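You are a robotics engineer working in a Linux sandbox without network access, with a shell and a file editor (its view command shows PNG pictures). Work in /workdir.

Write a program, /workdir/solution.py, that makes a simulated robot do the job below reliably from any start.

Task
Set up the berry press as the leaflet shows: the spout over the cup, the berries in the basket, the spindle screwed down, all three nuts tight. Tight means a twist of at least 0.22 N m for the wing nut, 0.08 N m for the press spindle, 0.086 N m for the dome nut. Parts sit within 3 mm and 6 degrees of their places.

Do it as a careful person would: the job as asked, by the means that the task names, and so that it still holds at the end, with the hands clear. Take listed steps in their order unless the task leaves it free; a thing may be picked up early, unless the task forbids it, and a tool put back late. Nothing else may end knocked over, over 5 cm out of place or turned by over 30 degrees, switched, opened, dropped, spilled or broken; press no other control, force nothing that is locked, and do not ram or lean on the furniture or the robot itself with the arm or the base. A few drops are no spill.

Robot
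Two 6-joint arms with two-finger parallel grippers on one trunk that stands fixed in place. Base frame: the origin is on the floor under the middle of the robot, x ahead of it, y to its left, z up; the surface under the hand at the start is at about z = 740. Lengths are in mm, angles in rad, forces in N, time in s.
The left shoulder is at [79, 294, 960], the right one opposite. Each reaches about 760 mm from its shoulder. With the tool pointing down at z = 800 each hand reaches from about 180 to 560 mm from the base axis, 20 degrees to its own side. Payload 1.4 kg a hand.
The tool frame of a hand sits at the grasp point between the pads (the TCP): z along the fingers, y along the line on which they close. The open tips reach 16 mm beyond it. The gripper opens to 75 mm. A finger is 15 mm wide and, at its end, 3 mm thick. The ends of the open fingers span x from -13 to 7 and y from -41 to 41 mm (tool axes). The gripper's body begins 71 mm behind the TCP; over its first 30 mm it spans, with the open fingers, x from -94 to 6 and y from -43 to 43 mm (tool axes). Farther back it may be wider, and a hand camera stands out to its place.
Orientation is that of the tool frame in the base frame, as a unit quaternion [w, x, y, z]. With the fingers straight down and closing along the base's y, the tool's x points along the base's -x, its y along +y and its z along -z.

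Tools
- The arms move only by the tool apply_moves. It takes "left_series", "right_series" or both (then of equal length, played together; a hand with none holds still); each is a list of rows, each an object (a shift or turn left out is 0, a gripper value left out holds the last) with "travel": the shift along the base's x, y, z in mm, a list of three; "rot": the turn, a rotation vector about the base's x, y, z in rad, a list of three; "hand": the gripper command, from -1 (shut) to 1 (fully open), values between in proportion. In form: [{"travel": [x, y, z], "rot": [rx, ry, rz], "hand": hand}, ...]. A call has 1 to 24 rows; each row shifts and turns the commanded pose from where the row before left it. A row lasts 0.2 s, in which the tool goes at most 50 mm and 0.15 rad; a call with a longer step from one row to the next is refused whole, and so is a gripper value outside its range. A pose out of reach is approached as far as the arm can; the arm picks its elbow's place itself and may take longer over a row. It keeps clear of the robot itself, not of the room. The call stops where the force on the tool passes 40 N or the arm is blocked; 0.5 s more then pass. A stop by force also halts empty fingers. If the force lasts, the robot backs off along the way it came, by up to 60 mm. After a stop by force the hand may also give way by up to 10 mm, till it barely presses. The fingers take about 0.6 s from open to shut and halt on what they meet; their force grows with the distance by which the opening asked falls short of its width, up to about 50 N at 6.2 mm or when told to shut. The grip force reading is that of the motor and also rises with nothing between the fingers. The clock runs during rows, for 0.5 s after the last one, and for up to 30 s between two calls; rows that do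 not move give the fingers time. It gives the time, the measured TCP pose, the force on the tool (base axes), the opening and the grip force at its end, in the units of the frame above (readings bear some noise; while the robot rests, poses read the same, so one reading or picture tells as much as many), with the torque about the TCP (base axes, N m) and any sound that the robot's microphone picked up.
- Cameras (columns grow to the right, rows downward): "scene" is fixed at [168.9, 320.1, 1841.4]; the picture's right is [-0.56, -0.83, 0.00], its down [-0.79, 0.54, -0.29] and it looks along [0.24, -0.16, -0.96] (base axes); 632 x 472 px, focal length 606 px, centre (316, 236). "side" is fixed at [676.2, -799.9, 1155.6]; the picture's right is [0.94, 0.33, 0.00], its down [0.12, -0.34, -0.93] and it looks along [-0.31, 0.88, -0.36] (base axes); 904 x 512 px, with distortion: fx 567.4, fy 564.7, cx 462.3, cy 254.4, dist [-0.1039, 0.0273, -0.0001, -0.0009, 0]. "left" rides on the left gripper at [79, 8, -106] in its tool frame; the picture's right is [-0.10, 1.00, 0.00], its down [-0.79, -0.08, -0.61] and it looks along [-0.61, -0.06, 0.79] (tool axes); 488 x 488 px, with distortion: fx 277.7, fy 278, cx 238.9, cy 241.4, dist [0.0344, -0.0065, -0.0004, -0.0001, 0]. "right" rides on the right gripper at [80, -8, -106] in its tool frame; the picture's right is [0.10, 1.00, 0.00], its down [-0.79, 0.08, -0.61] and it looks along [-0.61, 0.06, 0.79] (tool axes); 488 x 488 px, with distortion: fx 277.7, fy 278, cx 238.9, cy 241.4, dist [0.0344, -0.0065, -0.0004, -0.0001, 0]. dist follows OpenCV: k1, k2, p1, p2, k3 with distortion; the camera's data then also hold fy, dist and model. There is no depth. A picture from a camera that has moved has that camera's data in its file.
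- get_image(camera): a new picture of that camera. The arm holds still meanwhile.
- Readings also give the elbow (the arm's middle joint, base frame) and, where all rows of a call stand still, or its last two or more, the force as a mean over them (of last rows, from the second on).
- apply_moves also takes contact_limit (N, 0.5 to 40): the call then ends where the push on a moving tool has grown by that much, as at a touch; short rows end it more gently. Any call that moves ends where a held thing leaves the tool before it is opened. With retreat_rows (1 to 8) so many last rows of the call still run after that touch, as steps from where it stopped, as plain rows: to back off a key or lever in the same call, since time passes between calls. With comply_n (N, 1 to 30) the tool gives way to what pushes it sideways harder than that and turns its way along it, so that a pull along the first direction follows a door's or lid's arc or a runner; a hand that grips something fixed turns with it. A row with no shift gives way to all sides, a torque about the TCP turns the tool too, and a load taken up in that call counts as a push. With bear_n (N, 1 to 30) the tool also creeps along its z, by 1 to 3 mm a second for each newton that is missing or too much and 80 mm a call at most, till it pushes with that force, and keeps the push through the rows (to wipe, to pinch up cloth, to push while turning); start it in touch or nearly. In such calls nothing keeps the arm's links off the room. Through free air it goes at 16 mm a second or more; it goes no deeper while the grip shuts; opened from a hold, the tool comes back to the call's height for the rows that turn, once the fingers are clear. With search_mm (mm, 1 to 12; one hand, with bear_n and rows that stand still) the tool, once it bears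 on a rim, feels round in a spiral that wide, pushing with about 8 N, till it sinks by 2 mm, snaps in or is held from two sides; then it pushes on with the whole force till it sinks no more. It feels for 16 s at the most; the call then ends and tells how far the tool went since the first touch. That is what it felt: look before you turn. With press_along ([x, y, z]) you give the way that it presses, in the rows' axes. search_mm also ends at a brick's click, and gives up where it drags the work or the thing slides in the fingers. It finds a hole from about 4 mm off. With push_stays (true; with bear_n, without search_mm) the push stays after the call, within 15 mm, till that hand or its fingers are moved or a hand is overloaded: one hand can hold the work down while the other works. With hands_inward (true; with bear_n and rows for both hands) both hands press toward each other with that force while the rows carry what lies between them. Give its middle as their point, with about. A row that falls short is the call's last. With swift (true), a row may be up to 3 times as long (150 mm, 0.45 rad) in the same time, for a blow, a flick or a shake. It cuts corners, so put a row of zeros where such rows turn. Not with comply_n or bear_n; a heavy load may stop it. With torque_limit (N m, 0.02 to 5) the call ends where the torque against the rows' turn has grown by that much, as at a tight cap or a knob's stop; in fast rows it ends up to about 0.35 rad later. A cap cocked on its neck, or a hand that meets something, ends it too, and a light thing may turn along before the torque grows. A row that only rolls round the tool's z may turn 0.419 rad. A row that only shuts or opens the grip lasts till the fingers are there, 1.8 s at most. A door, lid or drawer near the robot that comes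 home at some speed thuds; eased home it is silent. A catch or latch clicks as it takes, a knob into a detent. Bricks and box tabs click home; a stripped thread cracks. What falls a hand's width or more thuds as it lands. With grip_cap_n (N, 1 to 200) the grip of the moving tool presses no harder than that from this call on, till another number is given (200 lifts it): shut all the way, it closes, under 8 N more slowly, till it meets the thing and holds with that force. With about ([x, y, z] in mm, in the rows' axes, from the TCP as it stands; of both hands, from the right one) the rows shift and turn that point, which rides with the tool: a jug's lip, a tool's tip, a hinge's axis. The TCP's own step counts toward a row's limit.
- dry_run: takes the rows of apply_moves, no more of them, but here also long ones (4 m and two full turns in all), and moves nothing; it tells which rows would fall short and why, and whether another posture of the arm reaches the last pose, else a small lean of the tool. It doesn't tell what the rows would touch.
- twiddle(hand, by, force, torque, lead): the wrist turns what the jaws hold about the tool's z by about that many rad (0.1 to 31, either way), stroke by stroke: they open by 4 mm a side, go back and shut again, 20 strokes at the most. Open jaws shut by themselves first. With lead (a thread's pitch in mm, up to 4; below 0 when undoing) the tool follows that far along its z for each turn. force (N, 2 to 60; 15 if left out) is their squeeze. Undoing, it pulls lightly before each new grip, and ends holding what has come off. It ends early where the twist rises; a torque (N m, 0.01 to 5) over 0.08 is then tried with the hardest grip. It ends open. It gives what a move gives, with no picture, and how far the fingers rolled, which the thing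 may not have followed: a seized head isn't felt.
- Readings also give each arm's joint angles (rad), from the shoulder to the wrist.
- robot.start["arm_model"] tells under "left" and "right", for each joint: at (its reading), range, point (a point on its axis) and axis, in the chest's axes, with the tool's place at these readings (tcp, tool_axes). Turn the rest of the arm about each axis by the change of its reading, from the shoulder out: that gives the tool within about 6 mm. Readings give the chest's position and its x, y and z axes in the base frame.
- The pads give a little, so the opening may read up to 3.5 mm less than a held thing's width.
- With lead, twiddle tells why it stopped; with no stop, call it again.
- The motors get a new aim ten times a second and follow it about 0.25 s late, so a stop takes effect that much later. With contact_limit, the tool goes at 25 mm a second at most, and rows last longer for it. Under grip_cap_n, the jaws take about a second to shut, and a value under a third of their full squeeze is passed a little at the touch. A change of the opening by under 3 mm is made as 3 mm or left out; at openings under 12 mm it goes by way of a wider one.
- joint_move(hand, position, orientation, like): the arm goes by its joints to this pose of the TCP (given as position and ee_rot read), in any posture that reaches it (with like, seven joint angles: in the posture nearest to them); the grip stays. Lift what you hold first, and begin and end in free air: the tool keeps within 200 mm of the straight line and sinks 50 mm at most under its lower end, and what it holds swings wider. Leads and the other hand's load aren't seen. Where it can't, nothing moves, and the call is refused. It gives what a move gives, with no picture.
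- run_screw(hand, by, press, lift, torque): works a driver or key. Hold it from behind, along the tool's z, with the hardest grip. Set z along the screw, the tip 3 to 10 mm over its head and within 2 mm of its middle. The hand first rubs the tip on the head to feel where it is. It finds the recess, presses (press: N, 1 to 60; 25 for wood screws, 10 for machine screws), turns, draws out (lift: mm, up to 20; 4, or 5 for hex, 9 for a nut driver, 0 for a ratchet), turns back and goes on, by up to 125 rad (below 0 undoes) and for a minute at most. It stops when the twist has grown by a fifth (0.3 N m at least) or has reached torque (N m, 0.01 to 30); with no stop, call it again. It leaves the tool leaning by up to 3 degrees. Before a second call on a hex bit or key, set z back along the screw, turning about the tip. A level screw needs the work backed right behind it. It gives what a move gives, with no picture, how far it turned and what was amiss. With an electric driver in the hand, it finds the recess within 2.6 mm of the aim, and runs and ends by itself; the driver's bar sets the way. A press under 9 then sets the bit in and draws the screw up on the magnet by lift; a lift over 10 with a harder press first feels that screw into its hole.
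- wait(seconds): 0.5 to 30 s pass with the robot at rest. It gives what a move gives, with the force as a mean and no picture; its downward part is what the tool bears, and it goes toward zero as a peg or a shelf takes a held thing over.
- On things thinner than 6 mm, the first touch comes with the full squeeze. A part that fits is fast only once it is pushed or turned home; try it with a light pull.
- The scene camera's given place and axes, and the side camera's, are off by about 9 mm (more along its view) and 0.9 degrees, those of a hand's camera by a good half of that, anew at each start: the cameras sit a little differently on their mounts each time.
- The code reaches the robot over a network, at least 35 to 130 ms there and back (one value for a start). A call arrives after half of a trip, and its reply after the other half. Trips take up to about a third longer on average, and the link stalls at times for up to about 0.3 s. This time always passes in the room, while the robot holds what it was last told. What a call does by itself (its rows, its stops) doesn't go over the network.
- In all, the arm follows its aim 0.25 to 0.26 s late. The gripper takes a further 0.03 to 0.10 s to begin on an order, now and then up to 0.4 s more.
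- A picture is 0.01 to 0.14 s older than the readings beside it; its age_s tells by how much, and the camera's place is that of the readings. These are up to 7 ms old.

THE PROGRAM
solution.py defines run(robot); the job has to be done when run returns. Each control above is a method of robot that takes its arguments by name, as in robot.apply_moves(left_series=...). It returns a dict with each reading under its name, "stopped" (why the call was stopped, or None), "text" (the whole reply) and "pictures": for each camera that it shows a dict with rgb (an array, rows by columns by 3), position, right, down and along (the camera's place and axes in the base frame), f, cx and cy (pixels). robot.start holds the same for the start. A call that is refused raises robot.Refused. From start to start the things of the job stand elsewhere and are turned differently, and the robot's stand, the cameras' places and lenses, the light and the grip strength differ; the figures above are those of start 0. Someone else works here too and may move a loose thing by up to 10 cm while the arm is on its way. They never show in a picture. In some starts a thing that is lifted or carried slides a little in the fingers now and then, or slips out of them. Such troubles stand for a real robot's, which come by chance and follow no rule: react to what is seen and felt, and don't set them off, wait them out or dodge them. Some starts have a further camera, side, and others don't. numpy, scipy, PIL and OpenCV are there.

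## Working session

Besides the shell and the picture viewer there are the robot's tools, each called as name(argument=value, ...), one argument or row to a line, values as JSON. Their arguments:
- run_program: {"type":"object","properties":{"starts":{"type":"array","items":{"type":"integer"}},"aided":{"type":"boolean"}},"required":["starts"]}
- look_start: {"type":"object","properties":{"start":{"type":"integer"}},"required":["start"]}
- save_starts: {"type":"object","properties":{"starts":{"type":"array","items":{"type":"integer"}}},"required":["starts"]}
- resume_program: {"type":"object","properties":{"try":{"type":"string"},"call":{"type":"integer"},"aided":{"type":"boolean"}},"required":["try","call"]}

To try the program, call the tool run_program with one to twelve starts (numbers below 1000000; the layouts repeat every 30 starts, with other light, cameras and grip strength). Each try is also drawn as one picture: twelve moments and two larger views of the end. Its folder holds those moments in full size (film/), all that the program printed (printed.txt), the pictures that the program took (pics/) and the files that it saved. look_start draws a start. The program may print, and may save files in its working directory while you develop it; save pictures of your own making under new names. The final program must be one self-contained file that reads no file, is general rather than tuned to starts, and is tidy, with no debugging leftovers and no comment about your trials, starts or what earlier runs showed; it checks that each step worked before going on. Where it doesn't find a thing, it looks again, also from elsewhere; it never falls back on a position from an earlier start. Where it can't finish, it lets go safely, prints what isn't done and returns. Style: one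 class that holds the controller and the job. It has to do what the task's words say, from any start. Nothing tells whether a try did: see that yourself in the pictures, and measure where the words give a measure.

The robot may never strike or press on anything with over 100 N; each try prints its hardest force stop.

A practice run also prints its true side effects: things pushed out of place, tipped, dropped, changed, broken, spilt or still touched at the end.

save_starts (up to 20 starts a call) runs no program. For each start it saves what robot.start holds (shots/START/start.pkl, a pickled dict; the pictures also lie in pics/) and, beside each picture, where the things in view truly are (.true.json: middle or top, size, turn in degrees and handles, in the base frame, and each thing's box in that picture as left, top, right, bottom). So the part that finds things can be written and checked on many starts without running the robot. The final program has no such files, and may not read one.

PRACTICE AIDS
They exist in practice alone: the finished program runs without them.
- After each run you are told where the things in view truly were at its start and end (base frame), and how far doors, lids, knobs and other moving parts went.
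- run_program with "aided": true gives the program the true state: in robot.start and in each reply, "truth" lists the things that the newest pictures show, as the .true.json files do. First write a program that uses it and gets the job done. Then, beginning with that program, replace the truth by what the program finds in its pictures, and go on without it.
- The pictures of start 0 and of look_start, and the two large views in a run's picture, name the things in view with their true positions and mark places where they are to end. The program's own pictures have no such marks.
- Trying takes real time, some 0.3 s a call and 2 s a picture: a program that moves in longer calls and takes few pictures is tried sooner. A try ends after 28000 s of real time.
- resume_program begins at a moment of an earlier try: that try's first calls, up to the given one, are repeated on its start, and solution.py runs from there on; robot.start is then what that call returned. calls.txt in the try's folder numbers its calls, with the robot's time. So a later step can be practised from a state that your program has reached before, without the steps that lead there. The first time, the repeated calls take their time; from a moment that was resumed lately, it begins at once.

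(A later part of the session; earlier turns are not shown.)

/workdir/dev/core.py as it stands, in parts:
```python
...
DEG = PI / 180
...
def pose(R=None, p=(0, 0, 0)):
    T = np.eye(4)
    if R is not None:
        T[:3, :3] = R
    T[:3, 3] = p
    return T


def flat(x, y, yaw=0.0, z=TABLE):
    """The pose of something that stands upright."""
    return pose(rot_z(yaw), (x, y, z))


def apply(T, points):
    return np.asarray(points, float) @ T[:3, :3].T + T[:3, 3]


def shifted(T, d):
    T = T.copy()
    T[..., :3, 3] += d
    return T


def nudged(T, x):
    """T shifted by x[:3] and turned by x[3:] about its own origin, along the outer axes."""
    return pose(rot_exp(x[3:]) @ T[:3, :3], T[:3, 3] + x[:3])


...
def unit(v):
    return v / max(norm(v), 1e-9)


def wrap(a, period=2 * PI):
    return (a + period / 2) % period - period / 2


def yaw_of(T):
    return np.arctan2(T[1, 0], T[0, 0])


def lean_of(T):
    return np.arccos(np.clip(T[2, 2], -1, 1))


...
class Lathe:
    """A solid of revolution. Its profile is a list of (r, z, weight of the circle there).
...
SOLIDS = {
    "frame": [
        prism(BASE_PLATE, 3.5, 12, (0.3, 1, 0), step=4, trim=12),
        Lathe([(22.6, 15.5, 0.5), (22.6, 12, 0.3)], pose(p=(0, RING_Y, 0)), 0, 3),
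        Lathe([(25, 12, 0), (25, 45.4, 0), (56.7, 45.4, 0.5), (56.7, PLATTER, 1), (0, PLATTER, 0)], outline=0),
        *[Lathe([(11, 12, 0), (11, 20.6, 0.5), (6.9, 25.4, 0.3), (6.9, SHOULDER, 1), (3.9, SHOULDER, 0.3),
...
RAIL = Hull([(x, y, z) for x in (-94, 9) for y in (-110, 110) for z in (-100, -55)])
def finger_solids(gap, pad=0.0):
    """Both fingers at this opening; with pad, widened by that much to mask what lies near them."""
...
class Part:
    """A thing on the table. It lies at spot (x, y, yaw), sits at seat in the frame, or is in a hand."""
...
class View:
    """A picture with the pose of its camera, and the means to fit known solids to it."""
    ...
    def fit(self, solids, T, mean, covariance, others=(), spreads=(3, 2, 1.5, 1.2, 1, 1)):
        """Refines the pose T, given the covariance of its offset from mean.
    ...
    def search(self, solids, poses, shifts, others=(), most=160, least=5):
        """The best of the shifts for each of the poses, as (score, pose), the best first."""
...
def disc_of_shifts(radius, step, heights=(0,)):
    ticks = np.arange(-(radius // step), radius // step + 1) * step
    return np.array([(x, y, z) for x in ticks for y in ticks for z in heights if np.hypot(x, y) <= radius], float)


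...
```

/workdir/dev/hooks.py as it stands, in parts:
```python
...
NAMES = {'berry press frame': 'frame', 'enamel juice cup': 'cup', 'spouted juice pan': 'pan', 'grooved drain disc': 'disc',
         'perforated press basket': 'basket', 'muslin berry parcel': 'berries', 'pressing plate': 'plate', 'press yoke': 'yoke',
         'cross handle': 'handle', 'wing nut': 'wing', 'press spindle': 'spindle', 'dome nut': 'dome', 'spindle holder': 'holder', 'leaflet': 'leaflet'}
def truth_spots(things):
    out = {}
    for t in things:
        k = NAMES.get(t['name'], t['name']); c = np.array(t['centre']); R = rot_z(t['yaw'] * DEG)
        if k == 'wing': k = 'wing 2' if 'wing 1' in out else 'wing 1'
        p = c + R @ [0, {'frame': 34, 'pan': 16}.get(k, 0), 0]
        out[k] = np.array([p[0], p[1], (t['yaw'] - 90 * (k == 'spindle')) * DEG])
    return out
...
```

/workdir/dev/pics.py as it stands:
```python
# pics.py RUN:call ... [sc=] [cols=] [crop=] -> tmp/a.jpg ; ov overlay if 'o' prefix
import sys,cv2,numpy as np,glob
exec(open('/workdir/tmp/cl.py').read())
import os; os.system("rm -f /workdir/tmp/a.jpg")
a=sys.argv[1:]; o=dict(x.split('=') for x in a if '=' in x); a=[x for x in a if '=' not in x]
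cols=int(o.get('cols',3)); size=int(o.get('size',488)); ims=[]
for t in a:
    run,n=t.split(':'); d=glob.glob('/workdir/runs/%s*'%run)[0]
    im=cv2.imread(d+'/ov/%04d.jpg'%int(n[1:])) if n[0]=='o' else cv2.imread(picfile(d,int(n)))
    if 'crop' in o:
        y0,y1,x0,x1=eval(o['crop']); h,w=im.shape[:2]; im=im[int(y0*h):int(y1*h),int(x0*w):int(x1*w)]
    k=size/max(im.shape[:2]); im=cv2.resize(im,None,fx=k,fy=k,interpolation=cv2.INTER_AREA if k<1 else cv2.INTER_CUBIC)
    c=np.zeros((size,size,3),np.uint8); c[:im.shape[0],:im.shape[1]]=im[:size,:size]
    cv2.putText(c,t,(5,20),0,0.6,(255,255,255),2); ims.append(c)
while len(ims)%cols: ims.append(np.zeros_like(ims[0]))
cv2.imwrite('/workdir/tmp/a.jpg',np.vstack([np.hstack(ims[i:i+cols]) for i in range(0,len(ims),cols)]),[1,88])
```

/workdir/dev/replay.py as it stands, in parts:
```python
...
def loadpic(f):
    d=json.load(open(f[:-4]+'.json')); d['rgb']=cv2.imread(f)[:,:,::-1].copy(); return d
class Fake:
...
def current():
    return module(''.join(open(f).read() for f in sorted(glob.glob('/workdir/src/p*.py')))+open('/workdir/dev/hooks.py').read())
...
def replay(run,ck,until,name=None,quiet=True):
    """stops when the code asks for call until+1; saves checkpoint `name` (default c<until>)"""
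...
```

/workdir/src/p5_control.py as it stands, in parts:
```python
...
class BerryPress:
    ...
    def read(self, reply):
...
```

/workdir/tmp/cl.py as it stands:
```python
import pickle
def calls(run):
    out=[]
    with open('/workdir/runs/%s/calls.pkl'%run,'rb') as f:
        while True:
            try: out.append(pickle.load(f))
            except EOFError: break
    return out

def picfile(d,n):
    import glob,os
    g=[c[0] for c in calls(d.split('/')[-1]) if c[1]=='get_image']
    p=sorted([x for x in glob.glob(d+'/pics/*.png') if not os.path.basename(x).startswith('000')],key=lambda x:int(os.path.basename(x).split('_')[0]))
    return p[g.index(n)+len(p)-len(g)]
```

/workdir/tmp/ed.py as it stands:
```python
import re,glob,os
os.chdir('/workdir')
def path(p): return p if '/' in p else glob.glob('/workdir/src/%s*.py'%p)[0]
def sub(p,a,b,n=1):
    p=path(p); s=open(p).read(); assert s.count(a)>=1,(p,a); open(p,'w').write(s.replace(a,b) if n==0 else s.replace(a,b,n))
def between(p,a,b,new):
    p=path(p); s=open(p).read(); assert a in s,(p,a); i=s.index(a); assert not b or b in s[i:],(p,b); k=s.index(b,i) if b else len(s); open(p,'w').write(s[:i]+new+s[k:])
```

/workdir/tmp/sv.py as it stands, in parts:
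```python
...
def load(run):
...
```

View /workdir/tmp/a.jpg

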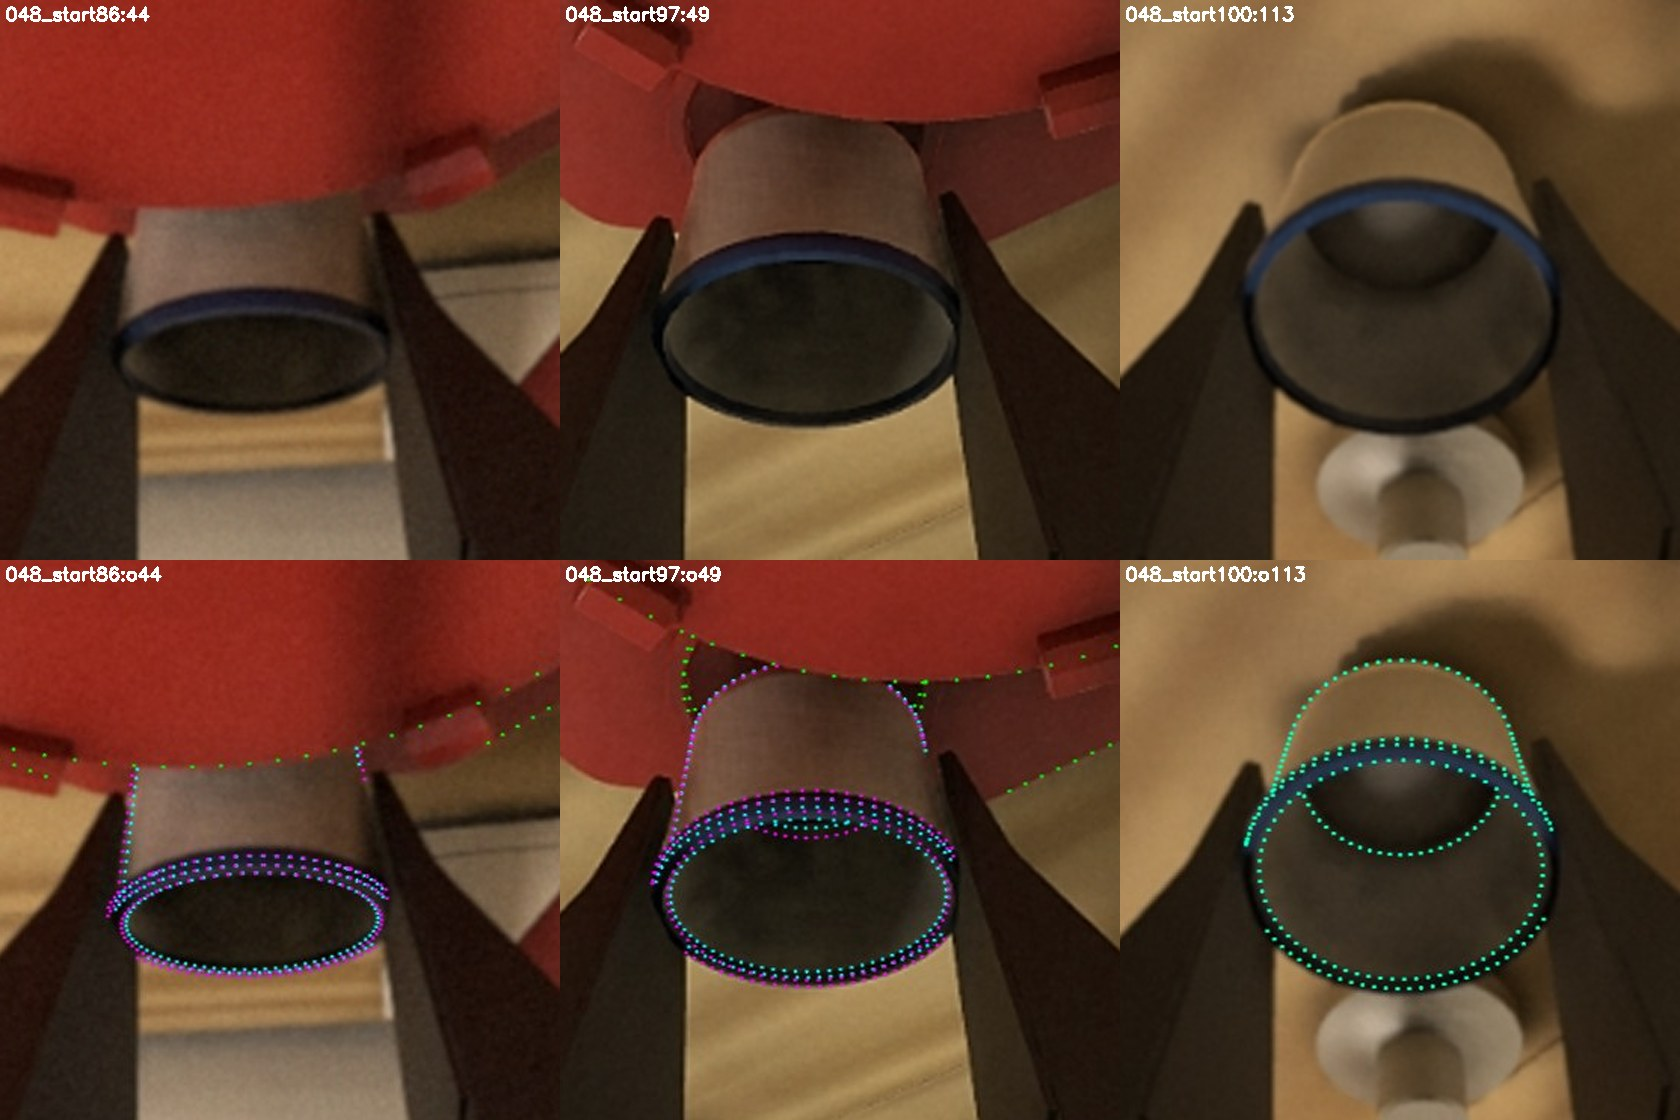

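```bash
cd /workdir && cat > dev/recs.py <<'E'
# exec after replay.py + globals().update(M): records(kind) -> recorded fits with views and the true middle in the picture's own frame
def load_fits(f):
    rec=[]
    with open(f,'rb') as fh:
        while True:
            try: rec.append(pickle.load(fh))
            except EOFError: break
    return rec
def records(kind,runs='04[6-9]',need_frame=True,most=4):
    out=[]
    for d in sorted(glob.glob('/workdir/runs/%s_start*'%runs)):
        run=os.path.basename(d); C={c[0]:c for c in calls(run)}; F=Fake(run); k=0
        for f in sorted(glob.glob(d+'/fits/*.pkl')):
            rec=load_fits(f); n=int(os.path.basename(f)[:4])
            mine=[r for r in rec if r['part'].split()[0]==kind]; fr=[r for r in rec if r['part']=='frame']
            if not mine or n not in F.pics or (need_frame and not fr): continue
            r=mine[0]; cam=C[n][2]['camera']
            if cam=='scene': continue
            tool=[t for t in r['tools'] if t[0]==cam][0]
            if tool[3]!=r['part'] and r['part'] not in r['seated']: continue
            if fr and fr[-1]['share']<0.55: continue
            k+=1
            if k>most and tool[3]: continue
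            v=View(loadpic(F.pics[n]),r['cam']); v.blockers.append((finger_solids(tool[2],1.2)+[RAIL],tool[1]))
            others=[(SOLIDS[name.split()[0]],T) for name,T in r['others'].items() if T is not None and name!=r['part'] and name in ['frame']+r['seated']]
            tr=C[n][3].get('truth') or []; true=None
            tf=truth_spots(tr).get('frame'); tc=[t for t in tr if NAMES.get(t['name'])==kind]
            if fr and tf is not None and tc:
                seen=r['cam']@inv(fr[-1]['cam'])@fr[-1]['T']
                yaw=tf[2]+wrap(yaw_of(seen)-tf[2]).clip(-.009,.009)
                true=min((apply(seen@inv(flat(tf[0],tf[1],yaw)),t['centre']) for t in tc),key=lambda p:norm(p-r['T'][:3,3]))
            out.append(dict(run=run,n=n,view=v,T=r['T'],share=r['share'],others=others,true=true,held=bool(tool[3]),tilt=tc[0]['tilt'] if tc else 0,size=tc[0]['size'] if tc else None))
    return out
E
cat > tmp/t58.py <<'E'
exec(open('/workdir/dev/replay.py').read())
M=current(); globals().update({k:v for k,v in M.items() if k[0]!='_'})
exec(open('/workdir/dev/recs.py').read())
R=[r for r in records('cup',most=2) if r['true'] is not None and r['tilt']<3]; print(len(R),R[0]['size'])
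def cup(rb,rt,R0,rr,zc,ri):
    ring=[(R0+rr*np.cos(a),zc+rr*np.sin(a),-1) for a in np.arange(-45,226,45)*DEG]
    return [Lathe([(0,0,0),(rb,0,.5),(rt,zc-rr,.5),*ring[:-1],(R0-rr*.7,zc-rr,0),(ri,3,.3),(0,3,0)])]
def ev(solids,verbose=False):
    E=[]
    for r in R:
        T0=shifted(pose(r['T'][:3,:3]),r['true']-r['T'][:3,2]*17); best=None; ray=unit(T0[:3,3]-r['view'].T[:3,3])
        starts=[shifted(r['T'],d*ray) for d in ((-5,-2.5,0,2.5,5) if verbose else (0,))]
        if not verbose: starts=[r.get('best',r['T'])]
        for s in starts:
            T,_,sh=r['view'].fit(solids,s,s,np.diag([3,3,3,.02,.02,.001])**2,r['others'])
            if best is None or sh>best[0]: best=sh,T
        if verbose: r['best']=best[1]
        e=apply(best[1],(0,0,17))-r['true']; E.append((best[0],e@ray,norm(e-ray*(e@ray)),r['held']))
    E=np.array(E)
    if verbose:
        for h in (1,0): k=E[:,3]==h; print('held' if h else 'free','share %.3f  depth err mean %.2f sd %.2f max %.1f  across %.2f'%(E[k,0].mean(),E[k,1].mean(),E[k,1].std(),np.abs(E[k,1]).max(),E[k,2].mean()))
    return E[:,0].mean()
ev(SOLIDS['cup'],True)
p=np.array([20.7,22.5,22.8,1.5,32.5,18.5]); best=ev(cup(*p),True)
for it in range(2):
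    for i in (0,1,3,4,5):
        for d in (.3,-.3):
            while True:
                q=p.copy(); q[i]+=d/(it+1)*(.6 if i==3 else 1); s=ev(cup(*q))
                if s<=best: break
                p,best=q,s
    print(p); ev(cup(*p),True); best=ev(cup(*p))
E
timeout 570 python3 tmp/t58.py
```

```text
80 [48.0, 46.0, 34.0]
held share 0.598  depth err mean -2.76 sd 2.29 max 6.5  across 1.41
free share 0.683  depth err mean -2.48 sd 1.06 max 4.6  across 1.28
held share 0.699  depth err mean -0.65 sd 2.11 max 7.0  across 1.46
free share 0.747  depth err mean -1.83 sd 0.67 max 2.7  across 1.48
[20.7 24.  22.8  1.5 32.8 17. ]
held share 0.771  depth err mean 0.50 sd 2.13 max 6.3  across 1.51
free share 0.798  depth err mean -0.71 sd 0.73 max 2.2  across 1.58
[20.4 24.  22.8  1.5 33.1 17. ]
held share 0.778  depth err mean -0.16 sd 1.63 max 5.5  across 1.33
free share 0.803  depth err mean -0.84 sd 0.74 max 1.9  across 1.36
```

```bash
cd /workdir && python3 - <<'E'
exec(open('/workdir/tmp/ed.py').read())
between('p2','    "cup": [Lathe(','    "pan": [','''    "cup": [Lathe([(0, 0, 0), (20.45, 0, 0.5), (24, 31.6, 0.5), (24.3, 33.1, -1), (23.9, 34.15, -1), (22.8, 34.6, -1),
                   (21.75, 34.15, -1), (21.3, 33.1, -1), (21.3, 31.6, 0), (17.2, 3, 0.3), (0, 3, 0)])],
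''')
E
cat > tmp/t59.py <<'E'
exec(open('/workdir/dev/replay.py').read())
M=current(); globals().update({k:v for k,v in M.items() if k[0]!='_'})
exec(open('/workdir/dev/recs.py').read())
import time
MID={'cup':(0,0,17),'pan':(0,-16,10),'disc':(0,0,4.6),'basket':(0,0,33.5),'plate':(0,0,16),'yoke':(0,0,10),'handle':(0,0,5)}
for kind in sys.argv[1:]:
    R=[r for r in records(kind,most=0) if r['true'] is not None and not r['held']]; p=Part(kind,None); rows=[]; t=time.time()
    for r in R:
        v=r['view']; T0=r['T']; turn=.03 if p.turns<24 else .001
        T,_,sh=v.fit(p.solids,T0,T0,np.diag([1.5,1.5,2,.015,.015,turn])**2,r['others'])
        poses=[nudged(T,np.array([0,0,0,*a,0])) for a in ((0,0),(.11,0),(-.11,0),(0,.11),(0,-.11))]
        found=v.search(p.solids,poses,disc_of_shifts(11,1,(0,3,6)),r['others'])
        X,_,s2=max((v.fit(p.solids,s,s,np.diag([3,3,3,.06,.06,turn])**2,r['others']) for _,s in found[:3]),key=lambda f:f[2])
        e,e2=(norm(apply(Y,MID[kind])-r['true']) for Y in (T,X)); rows.append((sh,s2,e,e2))
        if s2>sh+.06 or e>4: print('  ',r['run'],r['n'],'tilt',r['tilt'],'share %.2f rival %.2f err %.1f %.1f lean %.1f'%(sh,s2,e,e2,lean_of(X)/DEG))
    rows=np.array(rows); print(kind,len(R),'share min %.2f mean %.2f'%(rows[:,0].min(),rows[:,0].mean()),'err',rows[:,2].mean().round(2),'%.2fs'%((time.time()-t)/len(R)))
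E
(python3 tmp/t59.py cup pan disc > tmp/l0.txt 2>&1 &); python3 tmp/t59.py basket plate yoke handle; cat tmp/l0.txt
```

```text
basket 26 share min 0.57 mean 0.68 err 0.88 0.27s
   048_start86 363 tilt 0 share 0.43 rival 0.50 err 2.4 5.0 lean 7.5
   048_start88 132 tilt 0 share 0.49 rival 0.55 err 1.6 5.7 lean 7.9
   048_start91 149 tilt 0 share 0.43 rival 0.53 err 1.5 9.7 lean 8.2
   048_start95 184 tilt 0 share 0.50 rival 0.70 err 1.6 8.1 lean 5.1
plate 21 share min 0.39 mean 0.48 err 1.56 0.19s
yoke 19 share min 0.73 mean 0.79 err 1.64 0.23s
handle 5 share min 0.74 mean 0.79 err 1.22 0.32s
```

```bash
cd /workdir && sleep 15; cat tmp/l0.txt; python3 dev/pics.py 048_start95:184 048_start91:149 048_start88:132 048_start95:o184 048_start91:o149 048_start88:o132 size=500 cols=3 "crop=(0.15,0.6,0.27,0.72)"
```

```text
   048_start100 139 tilt 8 share 0.41 rival 0.83 err 9.5 2.4 lean 8.0
   048_start86 127 tilt 3 share 0.16 rival 0.79 err 12.7 1.5 lean 2.7
   048_start86 129 tilt 3 share 0.23 rival 0.73 err 11.4 1.2 lean 1.6
   048_start86 133 tilt 3 share 0.33 rival 0.82 err 11.0 3.2 lean 2.1
   048_start86 136 tilt 3 share 0.18 rival 0.77 err 12.8 1.4 lean 1.1
   048_start86 144 tilt 3 share 0.27 rival 0.75 err 11.5 4.9 lean 2.0
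   048_start86 146 tilt 3 share 0.67 rival 0.73 err 12.5 2.7 lean 1.0
   048_start86 148 tilt 3 share 0.63 rival 0.76 err 10.8 2.3 lean 3.1
cup 35 share min 0.16 mean 0.71 err 3.92 0.23s
pan 35 share min 0.55 mean 0.68 err 0.98 0.22s
disc 26 share min 0.71 mean 0.78 err 1.62 0.18s
```

View /workdir/tmp/a.jpg

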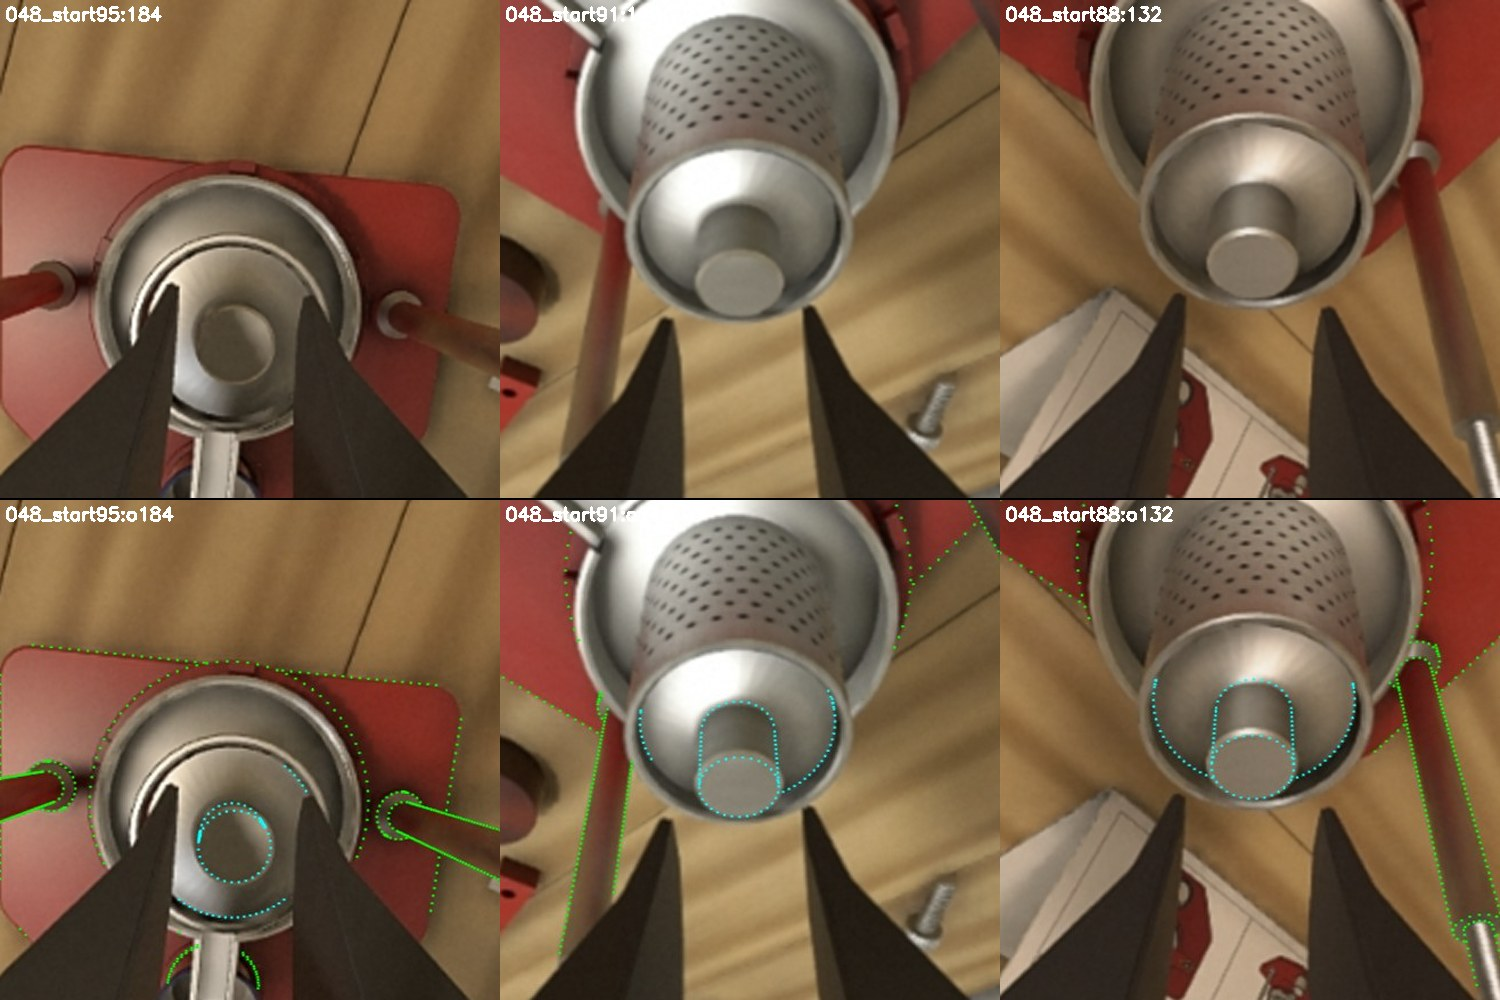

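```bash
cd /workdir && cat > dev/tune.py <<'E'
exec(open('/workdir/dev/replay.py').read())
M=current(); globals().update({k:v for k,v in M.items() if k[0]!='_'})
exec(open('/workdir/dev/recs.py').read())
def tune(kind,make,p,free,mid,most=2,limit=45,rounds=2):
    R=[r for r in records(kind,most=most) if r['true'] is not None and r['tilt']<3 and r['share']>.3]; R=R[::len(R)//limit+1]; print(kind,len(R),R[0]['size'])
    turn=.03 if Part(kind if kind!='wing' else 'wing 1',None).turns<24 else .001
    def ev(solids,verbose=False):
        E=[]
        for r in R:
            best=None; ray=unit(r['T'][:3,3]-r['view'].T[:3,3])
            for s in [shifted(r['T'],d*ray) for d in (-4,-2,0,2,4)] if verbose else [r['best']]:
                T,_,sh=r['view'].fit(solids,s,s,np.diag([3,3,3,.015,.015,turn])**2,r['others'],(3,2,1.5,1.2,1,1) if verbose else (1.5,1,1))
                if best is None or sh>best[0]: best=sh,T
            if verbose: r['best']=best[1]
            e=apply(best[1],mid)-r['true']; E.append((best[0],e@ray,norm(e-ray*(e@ray)),r['held'],e[2]))
        E=np.array(E)
        for h in (1,0) if verbose else ():
            k=E[:,3]==h
            if k.any(): print('  ','held' if h else 'free',k.sum(),'share %.3f  depth err mean %.2f sd %.2f max %.1f  across %.2f z %.2f'%(E[k,0].mean(),E[k,1].mean(),E[k,1].std(),np.abs(E[k,1]).max(),E[k,2].mean(),E[k,4].mean()),flush=True)
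        return E[:,0].mean()
    ev(SOLIDS[kind],True); p=np.array(p,float); ev(make(*p),True)
    for it in range(rounds):
        best=ev(make(*p))
        for i in free:
            for d in (.3,-.3):
                while True:
                    q=p.copy(); q[i]+=d/(it+1); s=ev(make(*q))
                    if s<=best+.0005: break
                    p,best=q,s
        print('  ',p.round(2).tolist()); ev(make(*p),True)
E
cat > tmp/t60.py <<'E'
exec(open('/workdir/dev/tune.py').read())
tune('plate',lambda r,t,kr,kz,h,kt:[Lathe([(0,0,0),(r,0,.5),(r,t,1),(kr,kz,.6),(kt,h,1),(0,h,0)])],[26.5,9,10.4,9.9,32,10.4],(1,2,3,4,5),(0,0,16))
tune('disc',lambda r,h,hr:[Lathe([(hr,0,.3),(r,0,.6),(r,h,1),(hr,h,1.5),(hr,0,0)])],[26.5,9.2,5.3],(1,2),(0,0,4.6))
E
cat > tmp/t61.py <<'E'
exec(open('/workdir/dev/tune.py').read())
tune('basket',lambda ri,r,h,rb:[Lathe([(ri,0,.3),(rb,0,.6),(r,h,1),(ri,h,1),(ri,0,0)])],[27.1,30,67,30],(0,2,3),(0,0,33.5))
tune('spindle',lambda fr,tr,z1,cr,z2,sr,h:[Lathe([(0,0,0),(fr,0,1),(tr,1.5,0),(tr,z1,.3),(cr,z1,1),(cr,z2,1),(sr,z2,.3),(sr,h,1),(0,h,0)],step=1.5)],[5.3,6.8,44.2,13.1,56.1,3.8,74],(0,1,2,3,4,5),(0,0,37),most=4)
E
(timeout 560 python3 tmp/t61.py > tmp/l0.txt 2>&1 &); timeout 560 python3 tmp/t60.py; sleep 30; cat tmp/l0.txt
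```

```text
plate 30 [53.0, 53.0, 32.0]
   held 20 share 0.659  depth err mean 1.10 sd 2.12 max 9.8  across 1.24 z -0.21
   free 10 share 0.492  depth err mean -0.54 sd 1.76 max 4.0  across 0.77 z 0.90
   held 20 share 0.644  depth err mean 1.83 sd 2.06 max 9.8  across 1.35 z -0.62
   free 10 share 0.523  depth err mean -0.75 sd 2.21 max 4.7  across 0.96 z 1.08
   [26.5, 8.7, 11.0, 9.9, 32.0, 10.1]
   held 20 share 0.674  depth err mean 1.37 sd 2.20 max 10.1  across 1.35 z -0.25
   free 10 share 0.521  depth err mean -0.83 sd 1.90 max 5.1  across 0.84 z 1.27
   [26.5, 8.55, 11.0, 9.9, 31.85, 10.1]
   held 20 share 0.681  depth err mean 1.28 sd 2.21 max 10.0  across 1.44 z -0.10
   free 10 share 0.519  depth err mean -1.28 sd 1.76 max 5.1  across 0.90 z 1.58
disc 39 [53.0, 53.0, 10.0]
   held 26 share 0.733  depth err mean 1.57 sd 0.63 max 3.0  across 0.75 z -0.59
   free 13 share 0.782  depth err mean 1.60 sd 0.35 max 2.4  across 0.68 z -0.84
   held 26 share 0.733  depth err mean 1.57 sd 0.63 max 3.0  across 0.75 z -0.59
   free 13 share 0.782  depth err mean 1.60 sd 0.35 max 2.4  across 0.68 z -0.84
   [26.5, 8.6, 5.3]
   held 26 share 0.740  depth err mean 0.67 sd 0.63 max 2.5  across 1.06 z 0.26
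   free 13 share 0.798  depth err mean 0.94 sd 0.41 max 1.6  across 0.95 z -0.11
   [26.5, 8.6, 5.3]
   held 26 share 0.740  depth err mean 0.67 sd 0.63 max 2.5  across 1.06 z 0.26
   free 13 share 0.798  depth err mean 0.94 sd 0.41 max 1.6  across 0.95 z -0.11
basket 39 [60.0, 60.0, 68.0]
   held 26 share 0.690  depth err mean 0.75 sd 1.30 max 3.4  across 0.88 z -0.17
   free 13 share 0.685  depth err mean 0.13 sd 0.47 max 0.9  across 0.69 z 0.11
   held 26 share 0.690  depth err mean 0.75 sd 1.30 max 3.4  across 0.88 z -0.17
   free 13 share 0.685  depth err mean 0.13 sd 0.47 max 0.9  across 0.69 z 0.11
   [27.1, 30.0, 67.0, 30.0]
   held 26 share 0.690  depth err mean 0.75 sd 1.30 max 3.4  across 0.88 z -0.17
   free 13 share 0.685  depth err mean 0.13 sd 0.47 max 0.9  across 0.69 z 0.11
   [27.1, 30.0, 67.0, 30.15]
   held 26 share 0.692  depth err mean 0.94 sd 1.33 max 4.4  across 0.93 z -0.25
   free 13 share 0.686  depth err mean 0.33 sd 0.49 max 1.1  across 0.72 z 0.00
spindle 18 [26.0, 26.0, 74.0]
   held 13 share 0.642  depth err mean 1.67 sd 1.64 max 4.9  across 2.08 z 0.43
   free 5 share 0.621  depth err mean 1.33 sd 3.26 max 5.1  across 1.14 z -0.81
   held 13 share 0.642  depth err mean 1.67 sd 1.64 max 4.9  across 2.08 z 0.43
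   free 5 share 0.621  depth err mean 1.33 sd 3.26 max 5.1  across 1.14 z -0.81
   [5.3, 6.5, 44.2, 13.1, 56.1, 3.5, 74.0]
   held 13 share 0.654  depth err mean 1.23 sd 1.64 max 3.4  across 2.00 z 0.45
   free 5 share 0.611  depth err mean 1.68 sd 3.26 max 4.8  across 1.20 z -1.09
   [5.3, 6.65, 44.2, 12.8, 56.1, 3.65, 74.0]
   held 13 share 0.669  depth err mean 0.35 sd 1.32 max 2.7  across 1.86 z 1.05
   free 5 share 0.623  depth err mean -0.82 sd 2.87 max 6.4  across 0.98 z 0.89
```

```bash
cd /workdir && wc -l src/*
```

```text
   244 src/p1_geometry.py
   207 src/p2_models.py
   307 src/p3_vision.py
   147 src/p4_arm.py
   300 src/p5_control.py
   237 src/p6_plan.py
   279 src/p7_handle.py
   115 src/p8_screw.py
   135 src/p9_drag.py
   186 src/pa_survey.py
   122 src/pb_job.py
  2279 total
```

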